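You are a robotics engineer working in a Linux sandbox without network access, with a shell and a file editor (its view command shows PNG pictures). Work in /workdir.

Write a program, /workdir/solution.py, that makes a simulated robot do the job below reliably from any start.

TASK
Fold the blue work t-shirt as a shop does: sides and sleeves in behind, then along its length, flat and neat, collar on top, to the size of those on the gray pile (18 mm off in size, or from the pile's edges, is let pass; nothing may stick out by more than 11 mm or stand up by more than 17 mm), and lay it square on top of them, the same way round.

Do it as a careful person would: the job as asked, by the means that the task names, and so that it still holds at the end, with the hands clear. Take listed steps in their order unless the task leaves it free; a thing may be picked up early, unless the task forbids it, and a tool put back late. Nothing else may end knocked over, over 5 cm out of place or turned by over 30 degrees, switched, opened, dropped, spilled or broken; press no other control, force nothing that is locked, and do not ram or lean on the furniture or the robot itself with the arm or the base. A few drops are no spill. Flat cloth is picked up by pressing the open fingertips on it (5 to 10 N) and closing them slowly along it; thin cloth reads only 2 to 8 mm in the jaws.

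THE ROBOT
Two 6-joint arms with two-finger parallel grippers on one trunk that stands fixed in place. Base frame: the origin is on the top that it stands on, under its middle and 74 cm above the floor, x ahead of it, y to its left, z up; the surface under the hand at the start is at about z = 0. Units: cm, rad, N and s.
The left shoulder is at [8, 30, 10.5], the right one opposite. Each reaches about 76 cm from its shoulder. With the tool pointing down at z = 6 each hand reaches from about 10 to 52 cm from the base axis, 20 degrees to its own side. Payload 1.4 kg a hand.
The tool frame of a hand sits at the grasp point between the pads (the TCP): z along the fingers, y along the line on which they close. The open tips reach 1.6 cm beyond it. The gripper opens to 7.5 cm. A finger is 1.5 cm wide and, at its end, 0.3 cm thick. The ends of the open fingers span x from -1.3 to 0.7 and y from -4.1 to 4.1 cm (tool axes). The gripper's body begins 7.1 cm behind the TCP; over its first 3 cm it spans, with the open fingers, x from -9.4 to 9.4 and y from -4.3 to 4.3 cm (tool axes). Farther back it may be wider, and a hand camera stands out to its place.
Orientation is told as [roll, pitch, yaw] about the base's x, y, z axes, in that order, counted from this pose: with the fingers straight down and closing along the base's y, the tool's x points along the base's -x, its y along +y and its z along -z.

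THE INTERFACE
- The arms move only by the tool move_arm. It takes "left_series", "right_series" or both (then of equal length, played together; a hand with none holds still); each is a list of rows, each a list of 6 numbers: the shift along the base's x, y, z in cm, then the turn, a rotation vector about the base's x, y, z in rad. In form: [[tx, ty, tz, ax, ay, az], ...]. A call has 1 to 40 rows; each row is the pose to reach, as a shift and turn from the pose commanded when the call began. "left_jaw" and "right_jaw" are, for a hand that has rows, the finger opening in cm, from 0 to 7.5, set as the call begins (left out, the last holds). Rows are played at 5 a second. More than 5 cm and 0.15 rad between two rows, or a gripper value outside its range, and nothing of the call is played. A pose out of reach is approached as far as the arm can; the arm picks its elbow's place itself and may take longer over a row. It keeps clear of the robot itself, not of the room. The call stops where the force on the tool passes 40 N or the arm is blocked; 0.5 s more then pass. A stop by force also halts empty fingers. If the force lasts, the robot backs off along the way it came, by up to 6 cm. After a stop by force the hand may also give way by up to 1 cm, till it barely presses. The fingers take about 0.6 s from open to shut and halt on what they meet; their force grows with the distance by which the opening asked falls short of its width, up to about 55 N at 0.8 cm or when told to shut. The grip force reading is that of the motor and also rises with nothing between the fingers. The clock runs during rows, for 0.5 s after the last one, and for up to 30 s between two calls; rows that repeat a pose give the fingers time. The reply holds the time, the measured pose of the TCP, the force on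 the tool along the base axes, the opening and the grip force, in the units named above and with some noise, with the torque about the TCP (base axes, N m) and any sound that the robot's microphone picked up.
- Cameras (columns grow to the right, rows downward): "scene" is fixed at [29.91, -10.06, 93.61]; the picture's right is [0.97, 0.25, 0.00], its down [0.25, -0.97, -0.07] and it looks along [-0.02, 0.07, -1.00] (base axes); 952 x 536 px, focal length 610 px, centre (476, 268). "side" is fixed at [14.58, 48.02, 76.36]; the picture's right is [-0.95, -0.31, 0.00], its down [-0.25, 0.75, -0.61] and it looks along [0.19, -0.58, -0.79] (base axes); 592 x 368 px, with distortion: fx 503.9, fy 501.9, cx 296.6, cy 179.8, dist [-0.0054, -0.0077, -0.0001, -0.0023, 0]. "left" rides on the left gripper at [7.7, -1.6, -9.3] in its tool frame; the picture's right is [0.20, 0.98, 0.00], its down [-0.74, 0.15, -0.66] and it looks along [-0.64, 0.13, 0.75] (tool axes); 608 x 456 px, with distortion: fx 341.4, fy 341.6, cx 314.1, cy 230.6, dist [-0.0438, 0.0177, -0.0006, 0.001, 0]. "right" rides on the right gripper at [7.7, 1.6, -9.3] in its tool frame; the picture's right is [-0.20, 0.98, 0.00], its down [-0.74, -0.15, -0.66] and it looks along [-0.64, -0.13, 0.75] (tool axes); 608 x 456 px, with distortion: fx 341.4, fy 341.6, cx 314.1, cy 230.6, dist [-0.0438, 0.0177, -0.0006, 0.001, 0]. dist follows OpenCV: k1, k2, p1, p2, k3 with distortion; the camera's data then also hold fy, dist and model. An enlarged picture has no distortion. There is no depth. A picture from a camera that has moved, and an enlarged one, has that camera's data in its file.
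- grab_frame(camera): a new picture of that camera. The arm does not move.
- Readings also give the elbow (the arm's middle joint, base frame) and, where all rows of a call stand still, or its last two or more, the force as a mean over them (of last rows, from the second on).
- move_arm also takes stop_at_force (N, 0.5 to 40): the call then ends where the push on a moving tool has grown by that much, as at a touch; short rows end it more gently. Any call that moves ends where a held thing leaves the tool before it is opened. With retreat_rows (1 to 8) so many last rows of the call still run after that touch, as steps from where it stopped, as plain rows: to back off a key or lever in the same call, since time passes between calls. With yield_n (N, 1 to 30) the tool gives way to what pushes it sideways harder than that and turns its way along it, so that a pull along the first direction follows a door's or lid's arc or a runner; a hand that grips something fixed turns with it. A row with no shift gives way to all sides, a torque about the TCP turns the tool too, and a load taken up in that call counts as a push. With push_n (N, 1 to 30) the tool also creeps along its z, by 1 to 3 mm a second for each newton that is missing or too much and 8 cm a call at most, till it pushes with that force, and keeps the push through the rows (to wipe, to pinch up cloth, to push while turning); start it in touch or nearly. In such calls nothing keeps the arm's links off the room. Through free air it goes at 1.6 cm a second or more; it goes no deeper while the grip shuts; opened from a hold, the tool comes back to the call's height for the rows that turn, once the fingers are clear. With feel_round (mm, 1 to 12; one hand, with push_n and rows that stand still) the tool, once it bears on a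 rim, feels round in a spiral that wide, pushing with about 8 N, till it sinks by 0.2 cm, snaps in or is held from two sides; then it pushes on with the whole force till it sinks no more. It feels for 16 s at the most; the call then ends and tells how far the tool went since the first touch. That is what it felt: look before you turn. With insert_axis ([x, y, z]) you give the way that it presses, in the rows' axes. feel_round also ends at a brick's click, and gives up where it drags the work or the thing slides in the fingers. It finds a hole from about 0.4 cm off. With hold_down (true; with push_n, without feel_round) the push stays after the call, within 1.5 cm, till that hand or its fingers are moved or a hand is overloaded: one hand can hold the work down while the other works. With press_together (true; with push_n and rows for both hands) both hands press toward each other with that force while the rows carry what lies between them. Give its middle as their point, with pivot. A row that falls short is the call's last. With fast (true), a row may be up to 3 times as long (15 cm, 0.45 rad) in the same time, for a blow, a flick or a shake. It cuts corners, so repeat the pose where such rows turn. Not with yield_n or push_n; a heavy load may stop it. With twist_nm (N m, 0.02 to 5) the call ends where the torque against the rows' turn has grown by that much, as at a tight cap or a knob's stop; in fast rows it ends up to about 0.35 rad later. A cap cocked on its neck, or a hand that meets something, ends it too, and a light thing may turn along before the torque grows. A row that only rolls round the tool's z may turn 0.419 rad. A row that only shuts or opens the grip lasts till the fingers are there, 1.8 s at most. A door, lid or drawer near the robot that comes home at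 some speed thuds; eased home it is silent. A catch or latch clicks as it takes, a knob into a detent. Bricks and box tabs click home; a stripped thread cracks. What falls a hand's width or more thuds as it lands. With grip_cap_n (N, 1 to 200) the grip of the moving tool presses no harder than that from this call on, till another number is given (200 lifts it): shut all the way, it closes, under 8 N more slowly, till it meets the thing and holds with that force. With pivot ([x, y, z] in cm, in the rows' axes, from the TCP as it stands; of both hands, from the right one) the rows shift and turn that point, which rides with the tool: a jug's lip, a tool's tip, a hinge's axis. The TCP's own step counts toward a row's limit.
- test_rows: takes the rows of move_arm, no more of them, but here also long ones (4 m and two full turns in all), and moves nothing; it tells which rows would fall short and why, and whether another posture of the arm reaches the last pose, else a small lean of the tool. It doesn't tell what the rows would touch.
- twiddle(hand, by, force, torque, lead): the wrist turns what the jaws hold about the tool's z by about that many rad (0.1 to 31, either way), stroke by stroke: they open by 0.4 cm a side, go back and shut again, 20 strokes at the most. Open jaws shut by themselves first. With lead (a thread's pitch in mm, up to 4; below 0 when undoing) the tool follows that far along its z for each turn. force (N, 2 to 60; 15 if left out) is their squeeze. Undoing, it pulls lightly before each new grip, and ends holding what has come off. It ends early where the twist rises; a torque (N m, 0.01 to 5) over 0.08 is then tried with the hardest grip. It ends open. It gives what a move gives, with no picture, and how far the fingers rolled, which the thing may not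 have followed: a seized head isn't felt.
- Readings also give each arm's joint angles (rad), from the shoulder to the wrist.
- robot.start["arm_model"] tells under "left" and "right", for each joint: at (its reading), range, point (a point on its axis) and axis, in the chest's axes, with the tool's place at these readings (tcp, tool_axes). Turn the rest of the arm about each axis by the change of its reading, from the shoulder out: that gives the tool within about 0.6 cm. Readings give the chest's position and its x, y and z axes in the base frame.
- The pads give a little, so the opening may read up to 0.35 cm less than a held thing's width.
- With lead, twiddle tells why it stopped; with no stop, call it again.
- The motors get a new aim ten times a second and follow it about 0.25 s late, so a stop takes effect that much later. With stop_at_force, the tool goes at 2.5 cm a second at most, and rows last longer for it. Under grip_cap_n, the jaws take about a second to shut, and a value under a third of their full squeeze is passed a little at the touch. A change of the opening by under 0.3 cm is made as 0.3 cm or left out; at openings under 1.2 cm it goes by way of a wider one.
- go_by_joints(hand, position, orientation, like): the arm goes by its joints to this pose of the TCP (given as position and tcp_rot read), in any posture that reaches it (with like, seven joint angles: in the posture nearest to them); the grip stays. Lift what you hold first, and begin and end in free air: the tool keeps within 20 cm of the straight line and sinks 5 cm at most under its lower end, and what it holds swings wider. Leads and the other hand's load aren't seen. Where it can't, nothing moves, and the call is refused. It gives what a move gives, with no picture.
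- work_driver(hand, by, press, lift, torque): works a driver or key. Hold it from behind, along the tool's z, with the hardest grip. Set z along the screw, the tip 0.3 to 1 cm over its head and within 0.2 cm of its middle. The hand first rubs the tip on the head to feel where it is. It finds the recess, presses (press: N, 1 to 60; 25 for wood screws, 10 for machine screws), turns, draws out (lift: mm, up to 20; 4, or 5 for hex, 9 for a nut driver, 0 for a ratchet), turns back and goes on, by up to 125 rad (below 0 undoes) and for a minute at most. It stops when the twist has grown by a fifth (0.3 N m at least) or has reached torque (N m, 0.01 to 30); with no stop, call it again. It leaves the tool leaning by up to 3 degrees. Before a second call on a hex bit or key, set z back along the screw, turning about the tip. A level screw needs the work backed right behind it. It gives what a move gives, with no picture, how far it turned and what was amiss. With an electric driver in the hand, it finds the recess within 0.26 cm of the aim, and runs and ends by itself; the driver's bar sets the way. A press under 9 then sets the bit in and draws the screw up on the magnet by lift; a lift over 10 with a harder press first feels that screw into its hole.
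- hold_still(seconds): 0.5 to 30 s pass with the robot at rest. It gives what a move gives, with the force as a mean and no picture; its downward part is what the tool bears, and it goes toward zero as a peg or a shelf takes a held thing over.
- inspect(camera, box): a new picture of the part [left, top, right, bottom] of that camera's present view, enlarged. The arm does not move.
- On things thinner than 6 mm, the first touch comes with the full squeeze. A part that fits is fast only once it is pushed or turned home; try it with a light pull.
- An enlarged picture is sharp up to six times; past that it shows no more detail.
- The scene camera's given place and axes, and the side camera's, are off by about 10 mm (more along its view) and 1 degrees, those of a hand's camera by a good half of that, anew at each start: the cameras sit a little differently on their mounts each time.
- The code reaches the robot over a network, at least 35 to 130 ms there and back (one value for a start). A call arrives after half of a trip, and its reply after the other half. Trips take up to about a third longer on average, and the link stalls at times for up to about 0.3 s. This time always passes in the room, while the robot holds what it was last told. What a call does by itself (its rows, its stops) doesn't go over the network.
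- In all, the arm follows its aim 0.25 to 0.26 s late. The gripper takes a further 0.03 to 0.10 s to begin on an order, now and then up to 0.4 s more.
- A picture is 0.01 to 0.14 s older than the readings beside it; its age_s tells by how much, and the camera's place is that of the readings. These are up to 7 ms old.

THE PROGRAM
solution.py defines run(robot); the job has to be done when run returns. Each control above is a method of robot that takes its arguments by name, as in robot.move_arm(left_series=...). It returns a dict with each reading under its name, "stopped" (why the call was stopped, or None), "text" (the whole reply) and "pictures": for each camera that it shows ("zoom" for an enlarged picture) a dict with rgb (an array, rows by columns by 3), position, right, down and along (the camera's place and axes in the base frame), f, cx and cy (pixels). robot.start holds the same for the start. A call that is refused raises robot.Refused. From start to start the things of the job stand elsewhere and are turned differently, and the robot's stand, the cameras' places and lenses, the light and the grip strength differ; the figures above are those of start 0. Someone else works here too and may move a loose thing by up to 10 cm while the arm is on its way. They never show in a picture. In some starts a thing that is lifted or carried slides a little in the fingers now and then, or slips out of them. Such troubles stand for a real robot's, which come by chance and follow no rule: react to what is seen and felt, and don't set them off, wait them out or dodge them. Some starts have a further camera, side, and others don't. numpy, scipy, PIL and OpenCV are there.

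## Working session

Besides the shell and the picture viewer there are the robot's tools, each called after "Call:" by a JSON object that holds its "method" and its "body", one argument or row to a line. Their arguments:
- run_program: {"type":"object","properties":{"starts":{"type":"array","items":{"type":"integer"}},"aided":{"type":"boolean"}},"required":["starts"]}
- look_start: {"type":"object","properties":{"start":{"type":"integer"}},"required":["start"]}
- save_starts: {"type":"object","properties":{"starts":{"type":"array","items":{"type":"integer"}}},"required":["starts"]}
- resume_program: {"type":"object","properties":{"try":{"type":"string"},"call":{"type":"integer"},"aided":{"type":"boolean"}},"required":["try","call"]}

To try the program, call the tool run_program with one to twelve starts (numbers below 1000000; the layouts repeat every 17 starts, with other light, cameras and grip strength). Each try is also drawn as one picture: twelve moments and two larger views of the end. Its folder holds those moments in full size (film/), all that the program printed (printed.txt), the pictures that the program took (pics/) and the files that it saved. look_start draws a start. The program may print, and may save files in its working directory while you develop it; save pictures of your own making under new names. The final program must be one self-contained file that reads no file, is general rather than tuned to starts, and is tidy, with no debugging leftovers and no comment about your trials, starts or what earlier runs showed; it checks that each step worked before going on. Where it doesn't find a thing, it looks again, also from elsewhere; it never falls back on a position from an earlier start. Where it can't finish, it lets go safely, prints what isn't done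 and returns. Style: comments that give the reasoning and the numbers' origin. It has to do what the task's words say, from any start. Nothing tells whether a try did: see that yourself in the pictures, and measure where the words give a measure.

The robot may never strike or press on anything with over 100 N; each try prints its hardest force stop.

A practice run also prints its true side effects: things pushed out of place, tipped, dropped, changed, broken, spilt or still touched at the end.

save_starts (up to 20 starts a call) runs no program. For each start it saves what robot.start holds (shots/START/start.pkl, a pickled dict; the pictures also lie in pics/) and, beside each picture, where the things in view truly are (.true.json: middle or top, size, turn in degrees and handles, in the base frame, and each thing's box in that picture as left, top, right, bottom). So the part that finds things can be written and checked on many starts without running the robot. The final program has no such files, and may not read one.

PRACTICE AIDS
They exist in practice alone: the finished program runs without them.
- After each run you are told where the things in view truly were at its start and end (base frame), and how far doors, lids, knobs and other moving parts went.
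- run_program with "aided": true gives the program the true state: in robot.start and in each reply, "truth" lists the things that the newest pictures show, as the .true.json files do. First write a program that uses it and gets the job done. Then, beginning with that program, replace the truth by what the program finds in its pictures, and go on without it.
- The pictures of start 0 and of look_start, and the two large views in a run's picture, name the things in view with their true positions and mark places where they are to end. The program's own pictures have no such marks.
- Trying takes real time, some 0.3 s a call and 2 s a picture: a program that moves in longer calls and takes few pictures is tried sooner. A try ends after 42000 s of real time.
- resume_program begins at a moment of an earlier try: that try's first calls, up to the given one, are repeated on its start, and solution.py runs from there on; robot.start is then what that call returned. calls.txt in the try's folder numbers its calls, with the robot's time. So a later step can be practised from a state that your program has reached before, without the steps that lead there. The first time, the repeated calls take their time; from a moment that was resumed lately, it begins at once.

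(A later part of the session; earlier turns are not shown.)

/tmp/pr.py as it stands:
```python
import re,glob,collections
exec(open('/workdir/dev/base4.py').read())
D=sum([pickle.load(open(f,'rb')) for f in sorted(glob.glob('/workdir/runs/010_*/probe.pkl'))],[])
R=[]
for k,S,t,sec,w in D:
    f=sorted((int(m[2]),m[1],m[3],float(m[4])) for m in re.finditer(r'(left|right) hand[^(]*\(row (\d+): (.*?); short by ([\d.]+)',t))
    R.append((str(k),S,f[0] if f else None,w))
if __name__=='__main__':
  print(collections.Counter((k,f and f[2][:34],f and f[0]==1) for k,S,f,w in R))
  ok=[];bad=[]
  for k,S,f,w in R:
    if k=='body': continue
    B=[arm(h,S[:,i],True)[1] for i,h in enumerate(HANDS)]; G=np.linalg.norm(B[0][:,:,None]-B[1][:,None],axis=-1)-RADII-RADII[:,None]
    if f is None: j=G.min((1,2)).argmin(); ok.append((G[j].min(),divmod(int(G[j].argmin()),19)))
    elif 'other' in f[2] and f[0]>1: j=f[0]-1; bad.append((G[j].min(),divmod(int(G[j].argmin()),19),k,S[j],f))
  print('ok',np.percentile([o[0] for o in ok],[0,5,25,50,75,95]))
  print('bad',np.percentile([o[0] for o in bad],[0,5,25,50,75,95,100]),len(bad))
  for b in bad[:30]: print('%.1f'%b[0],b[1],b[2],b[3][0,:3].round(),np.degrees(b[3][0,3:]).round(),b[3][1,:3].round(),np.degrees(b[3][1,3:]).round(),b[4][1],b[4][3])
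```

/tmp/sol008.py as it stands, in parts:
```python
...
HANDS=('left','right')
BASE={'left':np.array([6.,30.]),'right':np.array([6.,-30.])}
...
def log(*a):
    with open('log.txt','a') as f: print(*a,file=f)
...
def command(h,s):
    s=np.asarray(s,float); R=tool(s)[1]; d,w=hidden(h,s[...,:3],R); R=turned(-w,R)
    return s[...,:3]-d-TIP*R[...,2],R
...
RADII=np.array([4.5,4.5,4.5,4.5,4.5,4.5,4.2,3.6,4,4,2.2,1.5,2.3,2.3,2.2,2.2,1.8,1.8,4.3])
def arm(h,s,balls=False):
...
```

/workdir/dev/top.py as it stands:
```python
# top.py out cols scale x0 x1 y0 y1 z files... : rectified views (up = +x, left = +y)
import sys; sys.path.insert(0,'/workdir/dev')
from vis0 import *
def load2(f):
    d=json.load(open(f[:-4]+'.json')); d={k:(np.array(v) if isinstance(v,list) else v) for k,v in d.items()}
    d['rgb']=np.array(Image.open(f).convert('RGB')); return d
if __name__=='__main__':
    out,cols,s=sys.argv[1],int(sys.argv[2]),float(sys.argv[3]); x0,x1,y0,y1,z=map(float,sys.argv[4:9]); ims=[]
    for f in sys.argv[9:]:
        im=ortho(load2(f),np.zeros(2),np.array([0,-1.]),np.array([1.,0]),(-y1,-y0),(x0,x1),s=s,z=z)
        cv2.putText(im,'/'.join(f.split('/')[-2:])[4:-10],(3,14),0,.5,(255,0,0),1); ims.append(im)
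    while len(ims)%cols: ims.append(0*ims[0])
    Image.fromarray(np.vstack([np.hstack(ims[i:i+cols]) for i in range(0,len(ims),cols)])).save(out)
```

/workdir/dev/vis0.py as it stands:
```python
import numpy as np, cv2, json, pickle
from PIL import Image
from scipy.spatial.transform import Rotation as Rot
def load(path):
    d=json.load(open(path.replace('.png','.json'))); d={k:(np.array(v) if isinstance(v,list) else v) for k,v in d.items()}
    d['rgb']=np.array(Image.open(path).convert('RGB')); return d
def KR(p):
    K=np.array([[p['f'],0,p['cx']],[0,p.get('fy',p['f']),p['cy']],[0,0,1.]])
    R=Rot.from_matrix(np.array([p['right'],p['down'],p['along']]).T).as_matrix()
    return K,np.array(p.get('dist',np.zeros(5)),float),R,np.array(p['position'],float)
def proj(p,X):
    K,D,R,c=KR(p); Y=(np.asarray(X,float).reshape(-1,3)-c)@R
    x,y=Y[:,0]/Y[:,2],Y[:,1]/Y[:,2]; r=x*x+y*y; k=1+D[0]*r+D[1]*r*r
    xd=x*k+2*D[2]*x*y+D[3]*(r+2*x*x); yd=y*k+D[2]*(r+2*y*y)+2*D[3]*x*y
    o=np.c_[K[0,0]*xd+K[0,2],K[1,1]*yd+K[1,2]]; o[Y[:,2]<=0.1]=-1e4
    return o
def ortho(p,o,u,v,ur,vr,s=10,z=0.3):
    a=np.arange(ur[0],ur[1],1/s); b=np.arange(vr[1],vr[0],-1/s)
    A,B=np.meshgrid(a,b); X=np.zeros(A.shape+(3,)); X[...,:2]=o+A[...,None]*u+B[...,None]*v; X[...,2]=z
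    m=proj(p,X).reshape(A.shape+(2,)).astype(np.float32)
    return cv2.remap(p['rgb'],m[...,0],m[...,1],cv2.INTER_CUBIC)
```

View /tmp/a.png

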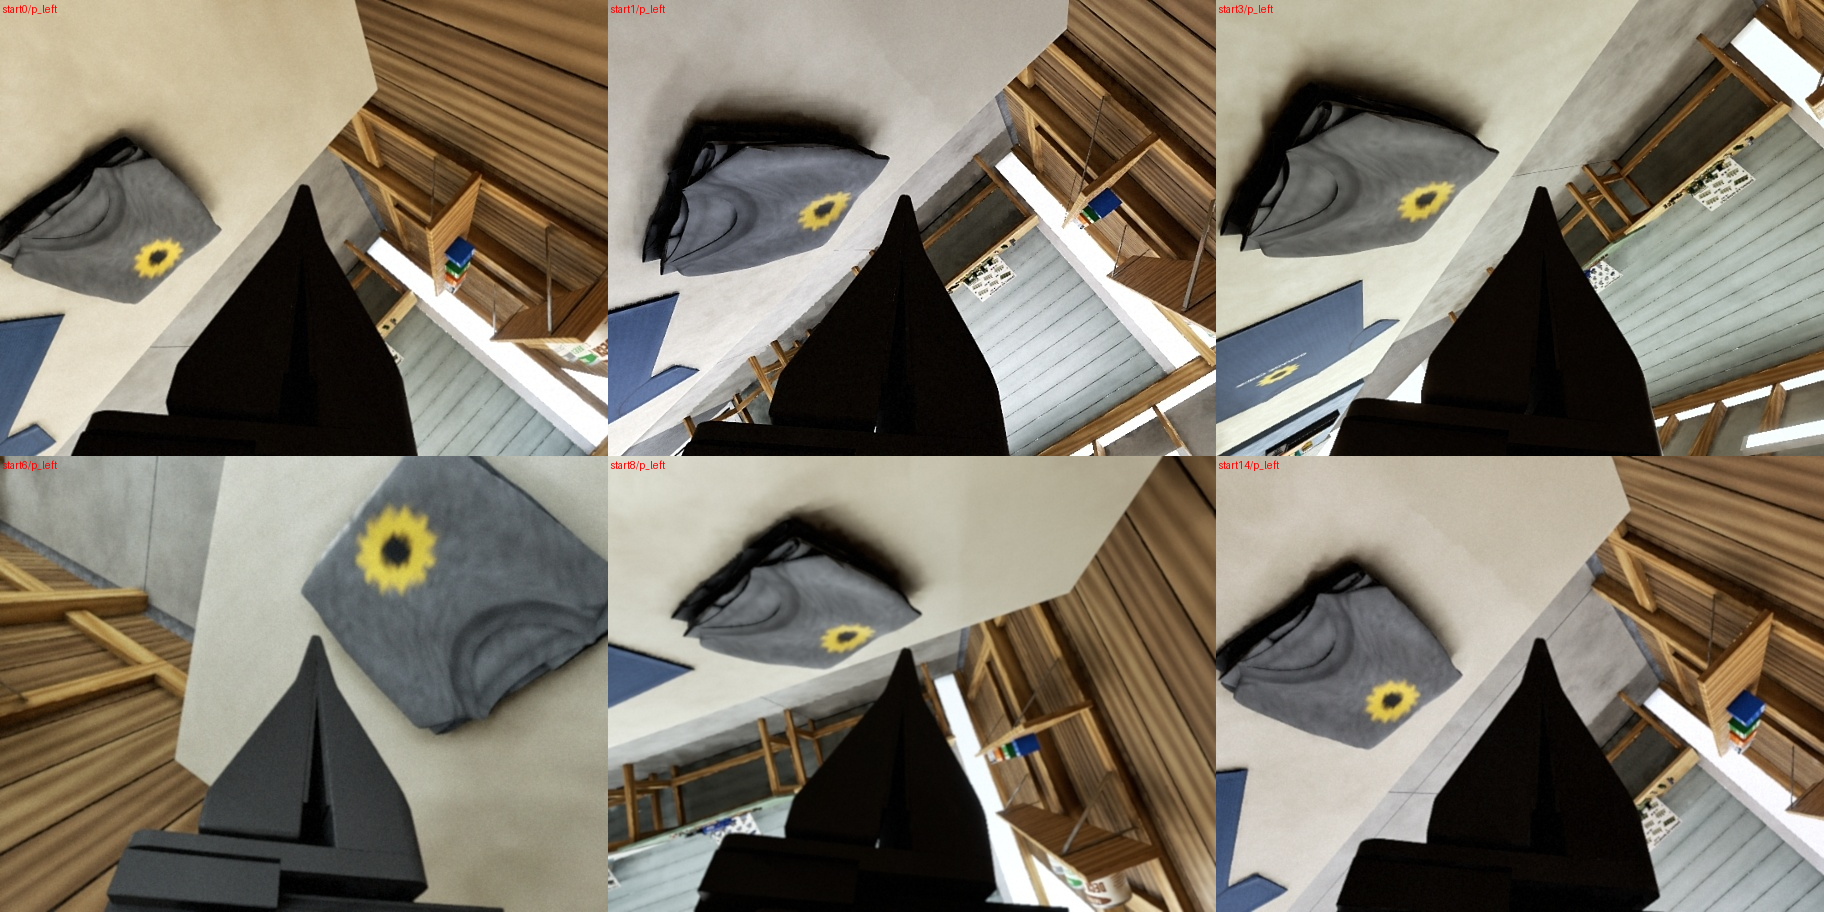

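```bash
cd /workdir; rm -f /tmp/b.png; python3 dev/top.py /tmp/b.png 6 5 5 65 -10 54 3 runs/008_start3/{d2,d4,d5,d6,d7,e0}_scene.jpg runs/008_start1/{d2,d3,d4,d5,d7,e1}_scene.jpg runs/008_start8/{d2,d3,d4,d5,d7,e1}_scene.jpg runs/008_start7/{d2,d3,d4,d5,d7,e1}_scene.jpg 2>&1 | tail -1
cat > dev/pk.py <<'E'
# pk.py RUN N... : package shape per stage, in the package's own frame
import re,sys,json,numpy as np
np.set_printoptions(suppress=True,precision=1,linewidth=200)
def unit(a): return np.array([np.cos(a),np.sin(a)])
def frame(a): return np.array([unit(a),unit(a+np.pi/2)])
def shape(t):
    C=np.array(t['corners'])[:,:2]; n=np.array(t['neck'][:2]); c=C.mean(0); f=np.arctan2(*(c-n)[::-1]); L=(C-c)@frame(f).T; M=np.sign(L)
    f+=np.arctan2((M[:,0]*L[:,1]-M[:,1]*L[:,0]).sum(),(M*L).sum()); F=frame(f); L=(C-n)@F.T; o=np.argsort(L[:,0]); sh=L[o[:2]]; fo=L[o[2:]]
    return c,f,sh[np.argsort(-sh[:,1])],fo[np.argsort(-fo[:,1])],(np.array(t['own_corners'])[:,:2]-n)@F.T
if __name__=='__main__':
  for n in sys.argv[3:]:
    for l in open(f'/workdir/runs/{sys.argv[1]}_start{n}/log.txt'):
        m=re.match(r'  TRUTH (\w+) \d+ (.*)',l)
        if m and re.match(sys.argv[2],m[1]):
            t=json.loads(m[2]); c,f,sh,fo,O=shape(t)
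            print(n,m[1],c,round(np.degrees(f)),'sh',*sh,'fold',*fo,'hem',O[1],O[0],'sl %.1f'%(O[3,1]-O[2,1]),'top',t['top_z'])
E
python3 dev/pk.py 008 'b9|c9|d[2357]|e0' 1 7 8 16 | tr -s ' '
```

```text
1 b9 [28.4 -2. ] 97 sh [ 1.8 10.4] [ 1.1 -10.9] fold [45.8 10.2] [ 47. -11.2] hem [46.7 3.9] [47.2 -5.4] sl 6.7 top 2.3
1 c9 [27.5 8.4] 99 sh [ 1.6 11.9] [ 1.8 -12.2] fold [21.8 10.6] [ 21.2 -10.5] hem [6.7 4.6] [ 6. -3.2] sl 1.1 top 4.0
1 d2 [25.5 9.2] 98 sh [ 2.7 11.7] [ 0.8 -12.3] fold [16.9 9.2] [ 20.4 -11.4] hem [6.5 3.9] [ 5.4 -3.7] sl 1.2 top 8.8
1 d3 [33. 21.1] 35 sh [-0.3 6.1] [ -1. -12.3] fold [17.1 5.9] [ 18.7 -12.9] hem [6.9 2.9] [ 4.4 -4.4] sl 1.3 top 11.7
1 d5 [41.1 36.5] 25 sh [ 0.9 10.1] [ 0. -12.8] fold [18.2 7.4] [ 19.7 -10.6] hem [0.3 5.5] [-0.6 -3.8] sl 1.5 top 10.5
1 d7 [43.7 41.5] 17 sh [ 0.2 10.4] [ -1.9 -11. ] fold [17.9 9.8] [ 20.8 -11.1] hem [-0.1 5.2] [-2.1 -4.3] sl 1.4 top 9.7
1 e0 [44.5 41.4] 14 sh [-0.4 10.4] [ -1.3 -11.1] fold [20.8 10.4] [ 21.2 -10.6] hem [-0.4 5.2] [-1.9 -4.4] sl 1.4 top 7.3
7 b9 [29.6 -2.8] 93 sh [ 1.6 10.1] [ 1.1 -11.1] fold [46.8 9.9] [ 47. -10.7] hem [46.6 2.5] [47.2 -4. ] sl 6.9 top 2.4
7 c9 [29.2 12.4] 97 sh [ 2.3 13.1] [ 2.4 -13.1] fold [23. 9.8] [ 23.3 -10.3] hem [10.6 3.2] [10.3 -2.7] sl 0.9 top 3.9
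7 d2 [28.4 13.5] 97 sh [ 2.9 12.9] [ 2.4 -13.8] fold [19.4 7. ] [ 23. -10.9] hem [10.3 2.7] [10. -3.6] sl 0.9 top 8.9
7 d3 [31.7 22.3] 45 sh [ 3.3 12.8] [ 2.3 -13.9] fold [18.2 5.8] [ 23. -10.7] hem [9.8 3.2] [ 9.8 -3.6] sl 0.9 top 11.5
7 d5 [35.7 28.7] 27 sh [ 3.5 12.9] [ 1.9 -14. ] fold [18.7 6.5] [22.5 -9.8] hem [9.5 2.9] [ 9.1 -3.9] sl 0.8 top 11.5
7 d7 [46.1 40.3] 23 sh [ 2.3 12.8] [ 2.2 -13.4] fold [20.4 8.7] [ 22.1 -10.8] hem [0.8 3. ] [-0. -5.6] sl 0.9 top 8.5
7 e0 [46.6 40.5] 22 sh [ 2. 12.9] [ 2.4 -13.3] fold [22.3 9.3] [ 22.4 -10.2] hem [0.7 3.2] [ 0.1 -5.6] sl 0.9 top 7.6
8 b9 [31. -2.5] 96 sh [ 0.8 10.1] [ 2. -10.8] fold [47.3 9.5] [ 47.2 -11.4] hem [47.1 2.5] [47.4 -5. ] sl 4.4 top 2.5
8 c9 [30.1 12.8] 92 sh [ 2.2 12.3] [ 2.2 -13.5] fold [22. 9.3] [ 23.1 -11.5] hem [7. 2.1] [ 7.6 -6.2] sl 1.3 top 4.6
8 d2 [28.9 14.6] 90 sh [ 1.8 12.3] [ 3. -13.4] fold [21. 5.4] [ 23.6 -10.4] hem [6.7 2.5] [ 7.9 -5.9] sl 1.3 top 9.6
8 d3 [29.5 20.8] 37 sh [-0.5 6.1] [ 1.1 -14.1] fold [ 6.7 11. ] [ 21.9 -10.2] hem [6.9 1.5] [ 6.4 -6.9] sl 1.3 top 12.4
8 d5 [45. 35.1] 31 sh [1. 5.8] [ -1.2 -13.7] fold [17.7 4.2] [ 19.9 -12. ] hem [1.9 1.8] [-2.2 -7.4] sl 1.2 top 11.1
8 d7 [46.7 42.5] 37 sh [ 1.4 11.7] [ 2. -12.9] fold [21.3 7. ] [22.2 -9.7] hem [0.9 1.6] [-0.3 -7. ] sl 1.5 top 10.3
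8 e0 [45.9 43.1] 36 sh [ 1.4 11.9] [ 0.7 -11.6] fold [21.1 9.4] [22.5 -9.7] hem [1. 1.5] [-0.2 -7.1] sl 1.6 top 8.4
16 b9 [29.2 -2.8] 94 sh [0.8 9.9] [ 0.8 -9.1] fold [46.8 11.1] [ 47. -10.5] hem [47. 5.] [47.5 -4.3] sl 4.9 top 2.7
16 c9 [29.8 9.5] 100 sh [ 1.5 10.9] [ 1.4 -11.1] fold [20.8 9.4] [ 21.6 -10.4] hem [15.8 3.3] [16.8 -4.7] sl 5.2 top 5.0
16 d2 [29. 11.3] 97 sh [ 1.9 10.9] [ 1.5 -12.1] fold [18.9 8. ] [ 21.2 -11.2] hem [15.8 2.7] [16.5 -5.4] sl 5.5 top 8.3
16 d3 [28.2 16.9] 72 sh [ 2.6 10.6] [ 0.9 -12.2] fold [16.6 8.7] [ 20.3 -12.3] hem [15.7 2.3] [16.1 -5.8] sl 5.6 top 11.7
16 d5 [41.8 37.5] 36 sh [ 0.8 10. ] [ -0.1 -12. ] fold [18.4 7.6] [ 20.3 -10.7] hem [-0.1 1.5] [ 3.3 -6.2] sl 6.0 top 9.5
16 d7 [44.3 42.9] 33 sh [ 1.4 10.3] [ -0.5 -10. ] fold [19.2 8.9] [ 22.4 -10. ] hem [-0.7 1.7] [-1.4 -7.7] sl 6.0 top 8.6
16 e0 [44.8 43.2] 30 sh [ 1.1 10.3] [-0.7 -9.9] fold [20.1 9.2] [22.6 -9.4] hem [-0.8 1.7] [-1.3 -7.8] sl 6.1 top 8.3
```

View /tmp/b.png

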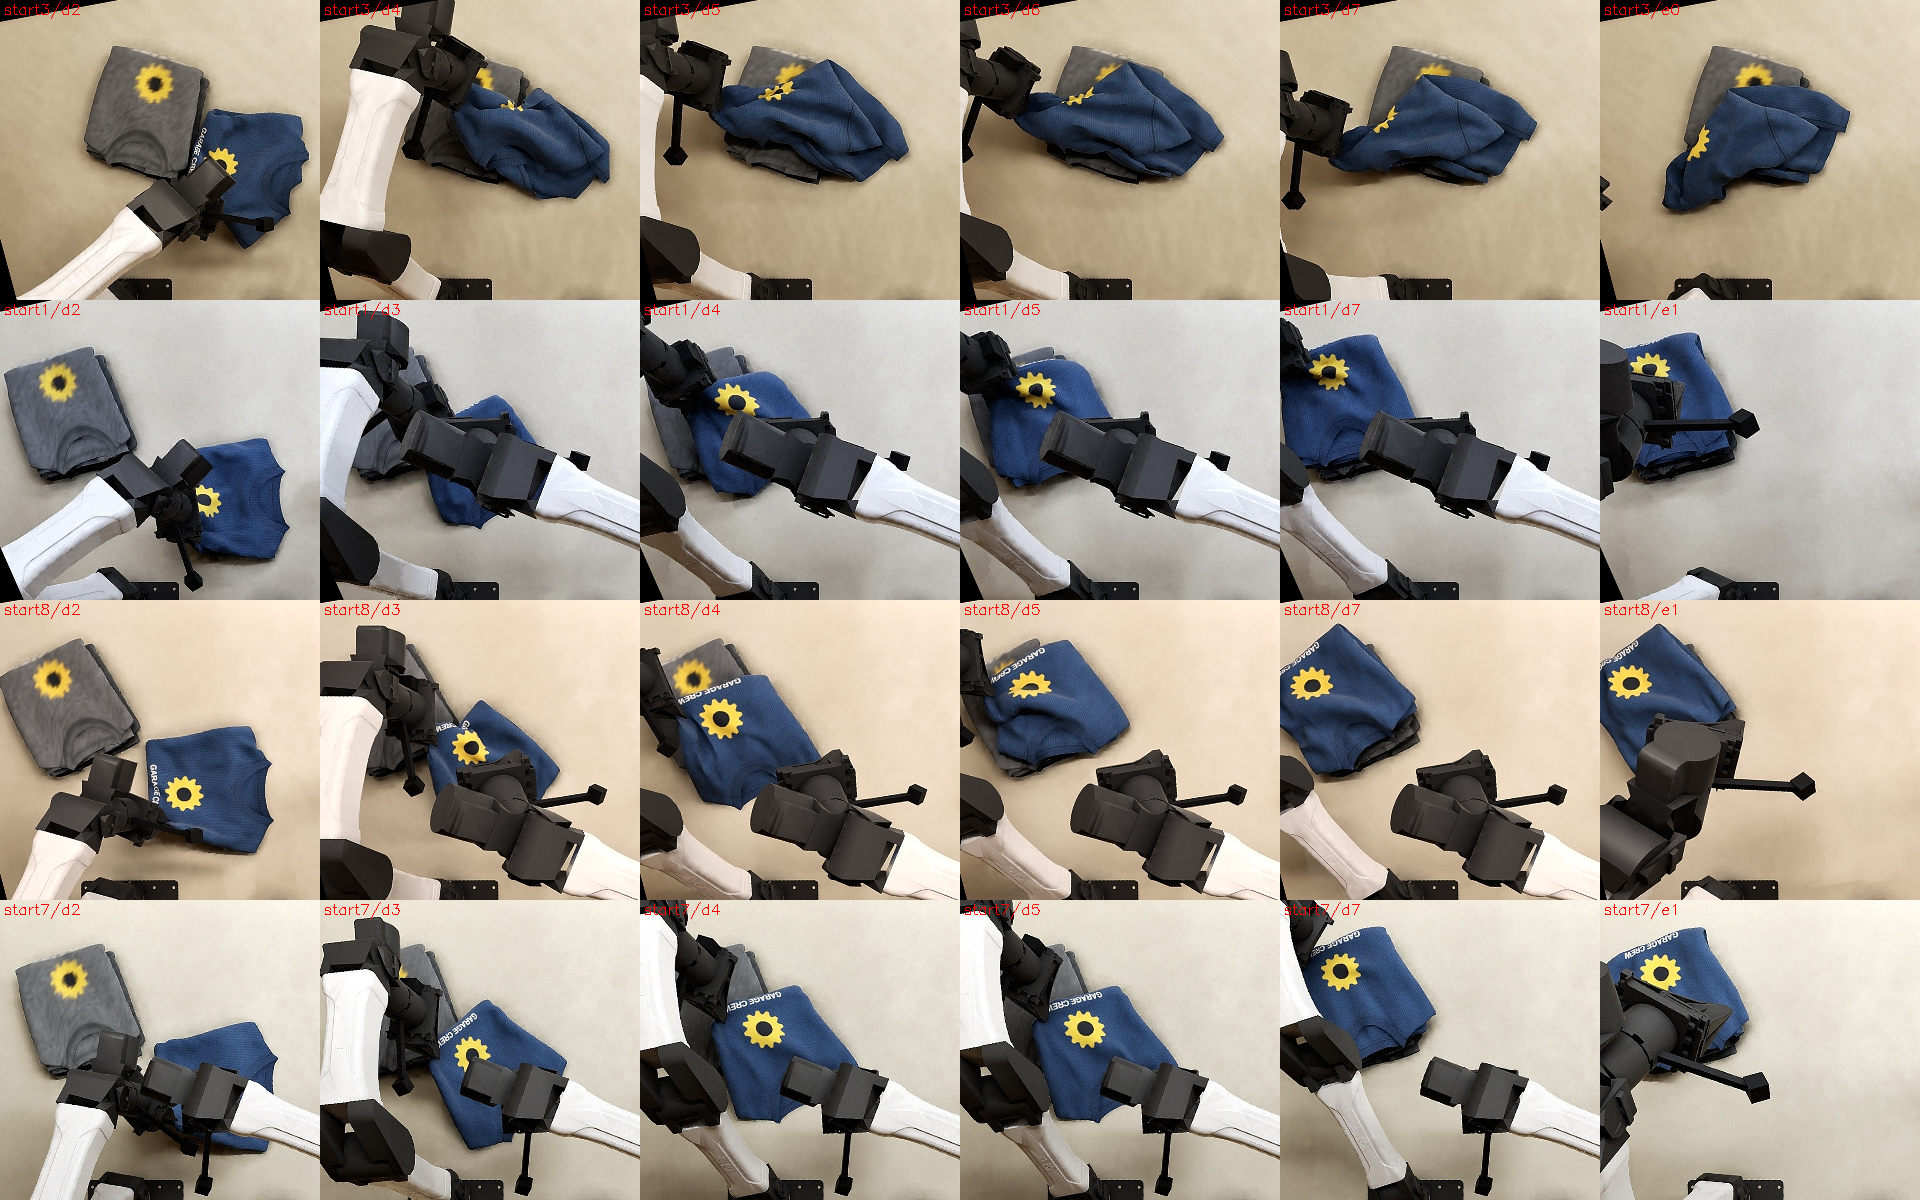

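```bash
cd /workdir; grep -h "stopped=[^N]" runs/*/log.txt runs/*/printed.txt | sed 's/.*stopped=//; s/[0-9.]\+//g' | cut -c1-150 | sort | uniq -c | sort -rn | head; grep -h "TEXT" runs/00[1-8]*/log.txt | sed 's/[0-9.]\+//g' | cut -c1-170 | sort | uniq -c | sort -rn | head -12
for r in runs/00[1-8]_*; do echo -n "$(basename $r) $(cat $r/log.txt $r/printed.txt 2>/dev/null| grep -o 't=[0-9.]* real=[0-9]*' | tail -1); "; done | sed 's/_start/:/g; s/real=//g'; echo
cat > /tmp/q.py <<'E'
import json,glob,os,numpy as np
np.set_printoptions(suppress=True,precision=1)
for r in sorted(glob.glob('/workdir/runs/00[4-8]_*')):
    n=r.split('start')[1]; T=sum([json.load(open(f))['things'] for f in glob.glob(f'/workdir/shots/{n}/pics/000_*.true.json')],[])
    key=lambda t:t['name'][-12:]+('U' if 'gray' in t['name'] and t['centre'][2]>2 else '')
    val=lambda t:np.r_[(t.get('centre') or t.get('top'))[:2],t.get('yaw',0)]
    cur={key(t):val(t) for t in T}; out=[]
    fs=[json.load(open(f))|{'f':os.path.basename(f)} for f in glob.glob(r+'/*.json')]
    fs.sort(key=lambda d:('pwvabcdefg'.find(d['f'][0]),d['f']))
    for d in fs:
        if d['f'][0] in 'fg' or d['f'][:2] in('e1','e2'): continue
        for t in d.get('truth') or []:
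            k=key(t)
            if 'blue' in t['name'] and d['f'][0] not in 'pwv' and d['f'][:2]!='a0': continue
            if k in cur and (abs(val(t)-cur[k])/[.5,.5,2]).max()>1: out.append(f"{d['f'][:2]} {k[:4]}{k[-1]} {val(t)-cur[k]}"); cur[k]=val(t)
            cur.setdefault(k,val(t))
    if out: print(r[14:],' | '.join(out[:7]))
E
python3 /tmp/q.py | tr -s ' '
```

```text
     15 stopped in row  (left hand): the force on the tool passed its limit at  N (the readings are from after the stop); the commanded pose is now the measur
      7 stopped in row  (left hand): the arm was blocked (hand on something outside); the commanded pose is now the measured one
      4 stopped in row  (left hand): the arm was blocked (arm near the other arm); the commanded pose is now the measured one
      2 stopped in row  (right hand): the force on the tool passed its limit at  N (the readings are from after the stop); the commanded pose is now the measu
      2 stopped in row  (left hand): the arm was blocked (hand on the other arm); the commanded pose is now the measured one
      1 stopped in row  (right hand): the held thing left the tool; the commanded pose is now the measured one
      1 stopped in row  (right hand): the arm was blocked (hand on the other arm); the commanded pose is now the measured one
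      1 stopped in row  (right hand): the arm was blocked (arm near the robot's body); the commanded pose is now the measured one
      1 stopped in row  (left hand): the arm was blocked (forearm on the other arm); the commanded pose is now the measured one
    200      TEXT ['stops so far: , the hardest at  N']
    150      TEXT ['stops so far: ']
     15      TEXT ['stops so far: , the hardest at  N', 'stopped in row  (left hand): the force on the tool passed its limit at  N (the readings are from after the stop); the com
      6      TEXT ['stops so far: , the hardest at  N', 'stopped in row  (left hand): the arm was blocked (hand on something outside); the commanded pose is now the measured one'
      4      TEXT ['stops so far: ', 'stopped in row  (left hand): the arm was blocked (arm near the other arm); the commanded pose is now the measured one']
      3      TEXT ['the left forearm leant on something, up to  N']
      2      TEXT ['the right forearm leant on something, up to  N']
      2      TEXT ['stops so far: , the hardest at  N', 'stopped in row  (right hand): the force on the tool passed its limit at  N (the readings are from after the stop); the co
      2      TEXT ['stops so far: ', 'stopped in row  (left hand): the arm was blocked (hand on the other arm); the commanded pose is now the measured one']
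      1      TEXT ['the right forearm leant on something, up to  N', 'stops so far: ', 'stopped in row  (left hand): the arm was blocked (forearm on the other arm); the commanded
      1      TEXT ['stops so far: ', 'stopped in row  (right hand): the arm was blocked (hand on the other arm); the commanded pose is now the measured one']
      1      TEXT ['stops so far: ', 'stopped in row  (left hand): the arm was blocked (hand on something outside); the commanded pose is now the measured one']
002:0 t=34.5 655; 003:1 t=10.5 33; 003:14 t=9.9 32; 003:15 t=10.4 32; 003:2 t=9.8 31; 003:6 t=8.9 31; 003:9 t=9.6 31; 004:0 t=77.7 1780; 004:1 t=89.5 1870; 004:11 t=81.8 1638; 004:12 t=82.9 1942; 004:13 t=95.4 2517; 004:16 t=73.7 2181; 004:19 t=97.1 2225; 004:2 t=65.0 1750; 004:4 t=85.5 2157; 004:5 t=77.1 2181; 004:7 t=74.1 2139; 004:8 t=94.4 1859; 005:0 t=102.1 2798; 005:1 t=92.8 3029; 005:10 t=94.1 2744; 005:12 t=99.5 3002; 005:13 t=98.0 2583; 005:16 t=84.6 2183; 005:2 t=89.6 2701; 005:4 t=82.6 2730; 005:5 t=97.2 2971; 005:7 t=99.0 2855; 005:8 t=88.3 2713; 005:9 t=60.3 2062; 006:0 t=77.5 188; 006:1 t=77.6 182; 006:12 t=73.6 180; 006:16 t=76.6 185; 006:19 t=78.8 190; 006:2 t=76.5 180; 006:4 t=75.8 182; 006:5 t=79.4 192; 007:0 t=93.5 3442; 007:1 t=106.1 3598; 007:10 t=90.1 3370; 007:12 t=99.6 3649; 007:13 t=101.3 3630; 007:16 t=90.0 3168; 007:2 t=83.5 3129; 007:4 t=94.3 3442; 007:5 t=76.6 2619; 007:7 t=98.3 3499; 007:8 t=89.0 3300; 007:9 t=83.9 3223; 008:0 t=54.2 1997; 008:1 t=121.9 4280; 008:10 t=135.8 4359; 008:11 t=123.5 3185; 008:14 t=53.6 1954; 008:15 t=54.2 1733; 008:16 t=114.8 4197; 008:2 t=135.5 4356; 008:3 t=154.2 4384; 008:6 t=167.4 5219; 008:7 t=115.2 4053; 008:8 t=151.3 4544; 
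005_start0 d8 grayU [2.3 1.6 5. ] | d8 grayt [1.6 1. 3. ]
005_start10 c6 grayU [ 0.7 -0.5 1. ] | c6 grayt [ 0.6 -0.3 1. ]
005_start12 d5 grayU [ 5.8 0.9 -49. ] | d5 grayt [ 3.2 3.2 -23. ]
005_start13 d8 grayU [ 3.7 1.2 -6. ] | d8 grayt [ 2.6 1. -4. ]
005_start2 d8 grayU [ 5. 2. -5.] | d8 grayt [ 3.9 2. -4. ]
005_start5 d8 grayU [ 1.5 2.4 11. ] | d8 grayt [1.3 1.7 7. ]
005_start7 d5 grayU [ 2.3 2.1 -11. ] | d5 grayt [ 1.1 1.4 -7. ]
005_start8 d8 grayU [ 1.3 3.9 11. ] | d8 grayt [1.3 3. 7. ]
007_start0 d5 grayU [ 1.1 -1.5 -19. ] | d5 grayt [ 0.5 -0.6 -5. ]
007_start1 d4 grayU [ 0.6 0.4 -4. ]
007_start10 d4 grayU [ 0.7 -0.7 -10. ] | d4 grayt [ 0.5 -0.3 -5. ] | d5 grayU [ 0.5 -0.7 -9. ] | d5 grayt [ 0.4 -0.2 -4. ]
007_start12 d4 grayU [ 0.4 0.1 -4. ] | d5 grayU [ 3.1 0. -28. ] | d5 grayt [ 1.4 1.1 -11. ]
007_start16 d5 grayU [ 2.1 0.9 -16. ] | d5 grayt [ 0.7 0.1 -7. ]
007_start2 d4 grayU [ 0.2 0. -3. ] | d5 grayU [ 1.6 -0.4 -17. ] | d5 grayt [ 1.3 0.8 -7. ]
007_start5 d4 grayU [ 0.4 0. -4. ] | d5 grayU [ 2.9 -0.4 -26. ] | d5 grayt [ 0.9 0.8 -8. ]
008_start2 d5 grayU [1. 0. 8.] | d5 grayt [ 0.7 -0.3 5. ]
008_start6 c9 grayU [ 1.2 2.8 -10. ] | c9 grayt [ 1. 2.2 -7. ] | d0 grayt [ 3.9 -19.3 11. ] | d0 grayU [ 4. -20. 13.] | d2 grayt [ 0. -0.3 -3. ] | d2 grayU [ 0.1 -0.2 -3. ] | d3 grayt [ 0. 0.6 -12. ]
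008_start7 d7 grayU [0.7 1. 2. ] | d7 grayt [0.5 0.9 2. ]
008_start8 d5 grayU [-0.1 0.3 3. ]
```

```bash
cd /workdir; grep -l "held thing" runs/*/*.txt; grep -h -B6 -A3 "stopped=.*held thing" runs/*/log.txt | cut -c1-170; cat > /tmp/fit.py <<'E'
import sys; sys.path.insert(0,'/tmp')
from pr import *
from scipy.optimize import least_squares
def frames(h,s):
    p,Rm=command(h,s); W=p-Rm@np.array([4.4,0,16.5])
    dx,dy=W[...,0]-BASE[h][0],W[...,1]-BASE[h][1]; r=np.hypot(dx,dy); c,n=dx/r,dy/r
    out=np.stack([c,n,0*c],-1); side=np.stack([-n,c,0*c],-1); up=np.array([0,0,1.])
    z=Rm[...,2]; pit=np.arctan2((z*out).sum(-1),-z[...,2])
    u=r-2-7.4*np.sin(pit); v=W[...,2]-10.5+7.4*np.cos(pit); D=np.hypot(u,v); a,b=26.4,25.22; Dc=np.minimum(D,a+b-1e-6)
    q1=np.arctan2(u,v)-np.arccos(np.clip((a*a+Dc*Dc-b*b)/(2*a*Dc),-1,1)); q2=np.pi-np.arccos(np.clip((a*a+b*b-Dc*Dc)/(2*a*b),-1,1))+0.2403
    def F(q): return np.stack([out*np.sin(q)[...,None]+up*np.cos(q)[...,None],side,-out*np.cos(q)[...,None]+up*np.sin(q)[...,None]],-1)
    S=np.r_[BASE[h],10.5]+2*out; E=S+a*F(q1)[...,0]
    return [(S,F(0*q1)),(S,F(q1)),(E,F(q1+q2)),(W,F(np.pi-pit)),(p,Rm)],np.pi-pit-q1-q2
if __name__=='__main__':
  X=[];Y=[]
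  for k,S,f,w in R:
    if k!='s': continue
    if f is None: X+=[S[-1]]; Y+=[1]
    elif 'other' in f[2] and f[0]>2: X+=[S[f[0]-1]-(S[f[0]-1]-S[f[0]-2])*min(f[3]/.6,2)]; Y+=[0]
    elif f[0]>3: X+=[S[f[0]-3]]; Y+=[1]
  X=np.array(X); Y=np.array(Y); FF=[frames(h,X[:,i])[0] for i,h in enumerate(HANDS)]
  def res(x):
    G=[]
    for a,b in (FF,FF[::-1]):
        U=a[1][0][:,None]+np.array([[t,x[0],0] for t in np.linspace(0,26.4,12)])@np.swapaxes(a[1][1],1,2)
        M=b[3][0][:,None]+np.linspace(x[2:5],x[5:8],5)@np.swapaxes(b[3][1],1,2)
        G.append((np.linalg.norm(U[:,:,None]-M[:,None],axis=-1)-(x[1]+x[8]*np.linspace(-1,1,12)[:,None])).min((1,2)))
    g=np.min(G,0); return np.r_[np.where(Y,np.minimum(g+.4,0),g),.1*(x-x0)]
  x0=np.array([0,8.8,0,0,7.3,0,0,0,0]); o=least_squares(res,x0,loss='soft_l1',f_scale=.5); print(o.x,np.percentile(o.fun[:len(Y)][Y==0],[0,2,10,50,90,98,100]),o.fun[:len(Y)][Y==1].min())
  # own body
  X=[];H=[]
  for k,S,f,w in R:
    if f and f[0]>2 and 'body' in f[2]:
        i=HANDS.index(f[1]); s=(S[f[0]-1]-(S[f[0]-1]-S[f[0]-2]))[i]; B=arm(f[1],s,True)[1]; F=frames(f[1],s)[0]
        own=np.hypot(*(B[6:,:2]-BASE[f[1]]).T)-RADII[6:]; pole=np.hypot(*B[:,:2].T)-RADII
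        X.append(f"{k} {f[1][0]} {s[:3].round()} {np.degrees(s[3:]).round()} own {own.min():.1f}@{own.argmin()+6} pole {pole.min():.1f}@{pole.argmin()} rW {np.linalg.norm(F[3][0][:2]-BASE[f[1]]):.1f} E {F[2][0].round(1)} m {arm(f[1],s,2)[6:8]}")
  print('\n'.join(X[:26]))
  q=[frames(f[1],S[f[0]-1,HANDS.index(f[1])])[1] for k,S,f,w in R if f and f[0]>2 and 'joint 4' in f[2]]; print(np.percentile(q,[0,5,50,95,100]))
E
timeout 200 python3 /tmp/fit.py | tr -s ' '
```

```text
runs/005_start0/log.txt
  PILE ([43.9, 37.5, 3.1], 80.0)
[9] a leg0 t=12.3 real=354 stopped=None
     left [28.76 12.67  8.91] [-74.  13.   0.] err [-0.25 -0.08 -0.09] [ 0.2 -0.6  0.2] F [0.0, 0.1, -0.5] w 0.14 g 49.1
     right [ 44.79 -26.09  17.03] [106. -15.   0.] err [-0.16 -0.04 -0.27] [0.2 1.4 0.3] F [0.4, 0.2, -0.7] w 0.07 g 54.8
  TRUTH a2 11 {"centre": [40.7, -8.7, 3.2], "corners": [[64.9, -12.8, 0.2], [43.6, 20.0, 0.3], [19.0, 8.5, 0.3], [45.6, -30.4, 1.1]], "top_z": 17.2, "own_corners": [[43.6
  PILE ([43.9, 37.5, 3.1], 80.0)
[12] a leg1 t=16.1 real=498 stopped=stopped in row 15 (right hand): the held thing left the tool; the commanded pose is now the measured one
     left [17.2  10.08  1.87] [-74.  30.   0.] err [0.92 0.1  0.37] [ 0.2 -0.4  0.3] F [1.0, 0.5, 2.4] w 0.14 g 48.7
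     right [ 24.09 -31.94   2.46] [106.  -4.   0.] err [1.26 0.42 0.96] [ 0.1 -3.7  0.1] F [1.6, 0.9, 1.7] w 0.0 g 39.5
     TEXT ['stopped in row 15 (right hand): the held thing left the tool; the commanded pose is now the measured one']
[-0.15 13.99 10.53 -0.42 -3.3 -0.23 -0.34 -0.55 1.44] [-2.64 -1.88 -0.73 0.07 1.69 3.1 8.34] -4.513167250493348
body r [ 7. -37. 11.] [-114. 9. 14.] own 1.8@6 pole 10.9@1 rW 6.0 E [ 10.3 -11.5 26.5] m [ 0.8 -0.2]
body r [ 8. -37. 7.] [-38. 24. 5.] own 5.4@16 pole 18.3@1 rW 14.8 E [ 6.2 -22. 34.9] m [0.58 0.24]
body r [ 11. -36. 2.] [ -9. 20. -13.] own 5.6@10 pole 24.6@1 rW 17.6 E [ 4.8 -28.8 36.6] m [0.51 0.38]
body r [ 14. -35. 3.] [-79. 17. -3.] own 3.2@10 pole 13.4@1 rW 11.9 E [ 1.5 -17.9 32.3] m [0.35 0.09]
body l [11. 43. 9.] [53. 22. 6.] own 1.6@10 pole 19.0@1 rW 15.9 E [-1. 23.4 34.2] m [0.22 0.3 ]
s l [ 11. -22. 5.] [-20. -22. 9.] own 42.5@6 pole 7.3@2 rW 46.7 E [ 9.6 11.8 31. ] m [0.75 1.84]
body l [14. 23. 2.] [34. 0. 6.] own 7.0@17 pole 15.0@10 rW 12.1 E [-5.3 36.6 32.2] m [0.01 0.1 ]
body l [10. 36. 8.] [56. 13. 5.] own 2.9@10 pole 18.8@1 rW 11.3 E [-5.5 22.6 31.7] m [-0. 0.07]
body r [ 8. -37. 7.] [-28. 4. -12.] own 2.1@10 pole 18.9@1 rW 15.0 E [ 1. -23.4 34.8] m [0.33 0.25]
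s l [ 11. -20. 4.] [-14. -19. 5.] own 42.0@6 pole 7.3@2 rW 46.2 E [ 9.6 11.7 31. ] m [0.75 1.81]
body r [ 13. -41. 1.] [-23. 11. 13.] own 5.3@10 pole 18.0@1 rW 15.8 E [ 2.7 -22.3 34.8] m [0.41 0.29]
body r [ 15. -22. 3.] [60. 11. -9.] own 5.0@10 pole 20.1@12 rW 20.5 E [ 5.2 -30.7 36.7] m [0.53 0.52]
s l [ 10. -20. 5.] [-31. -27. 18.] own 38.8@6 pole 6.7@3 rW 43.0 E [ 8.5 15.7 33.7] m [0.7 1.65]
body l [13. 45. 8.] [52. -5. 20.] own 2.8@10 pole 14.2@1 rW 15.4 E [ 2.3 18.5 32.9] m [0.39 0.27]
body r [ 20. -15. 2.] [60. -5. 17.] own 6.3@10 pole 19.0@12 rW 19.1 E [ 1.4 -35.4 35.3] m [0.34 0.46]
body r [ 21. -36. 3.] [ -2. -11. -2.] own 4.9@10 pole 25.2@1 rW 20.3 E [ 2.5 -29.6 36.3] m [0.4 0.51]
body l [14. 28. 8.] [-11. 19. 13.] own 3.5@10 pole 20.3@18 rW 10.5 E [-3.8 40.8 31.1] m [0.09 0.02]
body r [ 13. -36. 9.] [-98. 25. -1.] own 1.9@11 pole 12.3@1 rW 9.4 E [ 8.3 -14.6 30.2] m [ 0.69 -0.03]
body r [ 16. -22. 5.] [104. -18. -8.] own 3.9@10 pole 10.3@18 rW 13.2 E [ 3.3 -41.5 33. ] m [0.44 0.16]
body r [ 14. -33. 2.] [40. 16. 9.] own 6.0@16 pole 22.1@1 rW 14.2 E [ -1.8 -26.6 34.7] m [0.18 0.21]
body l [15. 37. 9.] [22. 2. 3.] own -0.6@10 pole 20.0@1 rW 14.3 E [-3.8 24.2 33.3] m [0.08 0.21]
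body r [ 21. -34. 8.] [ 39. -30. 7.] own 3.1@10 pole 25.4@5 rW 12.0 E [ -7.8 -36.4 30.5] m [-0.11 0.1 ]
body r [ 14. -24. 10.] [ 72. -11. 14.] own 1.6@10 pole 18.2@18 rW 8.7 E [ -3.9 -44.6 28.2] m [ 0.07 -0.07]
body r [ 21. -33. 4.] [ 40. -18. -0.] own 4.6@10 pole 26.0@3 rW 15.5 E [ -3.9 -32.7 33.9] m [0.08 0.27]
body l [14. 29. 6.] [-59. -15. 12.] own 5.2@16 pole 25.0@0 rW 12.5 E [-5.6 29.2 33.1] m [-0.01 0.12]
body r [ 21. -27. 3.] [34. 12. 12.] own 5.2@10 pole 25.5@1 rW 17.9 E [ -0.7 -30. 35.4] m [0.24 0.4 ]
[1.46 1.54 1.56 1.63 1.73]
```

```bash
cd /workdir; cat > /tmp/fit2.py <<'E'
import sys; sys.path.insert(0,'/tmp')
from fit import *
X=[];Y=[]
for k,S,f,w in R:
    if k=='body': continue
    if f is None:
        if k=='s': X+=[S[-1]]; Y+=[1]
        elif len(X)%2: X+=[S[-1]]; Y+=[1]
    elif 'other' in f[2] and f[0]>2: X+=[S[f[0]-1]-(S[f[0]-1]-S[f[0]-2])*min(f[3]/.6,2)]; Y+=[0]
    elif f[0]>3: X+=[S[f[0]-3]]; Y+=[1]
for k,S,f,w in R[:600]:
    if k=='w' and f is None: X+=[S[-1]]; Y+=[1]
X=np.array(X); Y=np.array(Y); FF=[frames(h,X[:,i])[0] for i,h in enumerate(HANDS)]
P=[(0,(-6,0,2)),(1,(0,0,0)),(1,(7,0,0)),(1,(13,0,0)),(1,(20,0,0)),(1,(26.4,0,0)),(2,(5,0,6)),(2,(12,0,6)),(2,(18,0,6)),(2,(24.5,0,6)),(3,(0,0,0)),(3,(0,0,7)),(4,(-4.4,0,-12)),(4,(-4.4,0,-8)),(4,(0,0,-4)),(4,(8,0,-10))]
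Q=[np.stack([F[i][0]+F[i][1]@np.array(p,float) for i,p in P],1) for F in FF]
Dm=np.linalg.norm(Q[0][:,:,None]-Q[1][:,None],axis=-1); Dm=np.minimum(Dm,np.swapaxes(Dm,1,2))
np.set_printoptions(precision=1)
print(Dm.min(0).round().astype(int))
sel=(Y==0)&(abs(X[:,0,1])>9)
sd=Dm[sel].std(0)
for k in np.argsort(sd.ravel())[:24:2]: i,j=divmod(k,len(P)); print(P[i],P[j],np.percentile(Dm[sel][:,i,j],[0,10,50,90,100]),np.percentile(Dm[Y==1][:,i,j],[0,1,5]))
for sg in (1,-1):
    s=(Y==0)&(sg*X[:,0,1]>5)&(sg*(X[:,0,0]-X[:,1,0])>14); Z=X[s]; i=(sg>0)*1
    A=np.c_[np.ones(len(Z)),Z[:,i,0]-20,Z[:,1-i,0]-37,Z[:,1-i,1]-Z[:,i,1],Z[:,0,2]-8,np.degrees(Z[:,1-i,3:])/10,np.degrees(Z[:,i,3:])/10]
    c=np.linalg.lstsq(A,Z[:,i,1],rcond=None)[0]; np.set_printoptions(precision=2); print(len(Z),c,np.percentile(A@c-Z[:,i,1],[0,10,90,100]))
E
timeout 200 python3 /tmp/fit2.py
```

```text
[[60 58 53 48 43 38 38 33 29 25 18 19 14 12  7  8]
 [58 57 52 47 41 37 35 30 25 20 13 13 10  8  6  6]
 [53 52 52 47 41 35 33 27 21 15 10  7  8  9  7  6]
 [48 47 47 47 41 35 32 25 20 14 11  4 11 11  8  8]
 [43 41 41 41 41 37 32 25 19 13 13  7 13 12 12 11]
 [38 37 35 35 37 36 30 24 18 12 14  9 15 16 17 16]
 [38 35 33 32 32 30 27 21 18 15 18 12 19 20 23 23]
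 [33 30 27 25 25 24 21 18 13 10 15 11 18 21 24 18]
 [29 25 21 20 19 18 18 13 11  6 11  8 15 19 21 14]
 [25 20 15 14 13 12 15 10  6  3  6  7 10 14 18 12]
 [18 13 10 11 13 14 18 15 11  6  3  0  4  8 11  5]
 [19 13  7  4  7  9 12 11  8  7  0  4  3  7 11  6]
 [14 10  8 11 13 15 19 18 15 10  4  3  4  5  7  1]
 [12  8  9 11 12 16 20 21 19 14  8  7  5  6  4  1]
 [ 7  6  7  8 12 17 23 24 21 18 11 11  7  4  7  4]
 [ 8  6  6  8 11 16 23 18 14 12  5  6  1  1  4  6]]
(0, (-6, 0, 2)) (0, (-6, 0, 2)) [60. 60. 60. 60. 60.] [60. 60. 60.]
(1, (0, 0, 0)) (0, (-6, 0, 2)) [58.3 58.3 58.4 58.4 58.9] [58.3 58.3 58.3]
(1, (0, 0, 0)) (1, (7, 0, 0)) [52.7 53.  53.7 54.9 56.2] [52.1 52.7 53.1]
(1, (7, 0, 0)) (0, (-6, 0, 2)) [53.  53.7 54.4 55.4 58.7] [52.5 52.8 53.4]
(1, (7, 0, 0)) (1, (7, 0, 0)) [51.7 52.8 53.9 55.2 56.1] [51.6 52.3 52.9]
(1, (13, 0, 0)) (1, (7, 0, 0)) [47.9 48.6 49.7 51.9 53.8] [47.  47.9 48.7]
(1, (0, 0, 0)) (1, (13, 0, 0)) [48.  49.  50.2 52.2 56.1] [47.  48.  48.8]
(1, (13, 0, 0)) (0, (-6, 0, 2)) [48.7 50.1 51.5 53.4 59.2] [47.8 48.3 49.5]
(4, (0, 0, -4)) (4, (0, 0, -4)) [11.  19.8 21.2 22.8 24.2] [7.5 8.2 9.4]
(4, (-4.4, 0, -8)) (2, (12, 0, 6)) [21.5 24.1 26.4 28.6 30.6] [20.8 22.1 23.3]
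(1, (20, 0, 0)) (1, (13, 0, 0)) [42.4 43.6 45.2 48.3 51.7] [41.3 42.6 43.7]
(4, (0, 0, -4)) (4, (-4.4, 0, -8)) [ 7.7 18.  19.4 21.2 22.6] [3.9 5.2 7.4]
95 [ 9.71  0.11 -0.12  0.23 -0.29  0.5  -0.73  0.26  0.57  3.95  0.99] [-4.09 -1.79  2.48  5.23]
211 [-12.93  -0.05  -0.06   0.27   0.19  -0.28  -0.52   0.25  -0.13   3.26  -0.91] [-6.78 -2.41  2.36  5.19]
```

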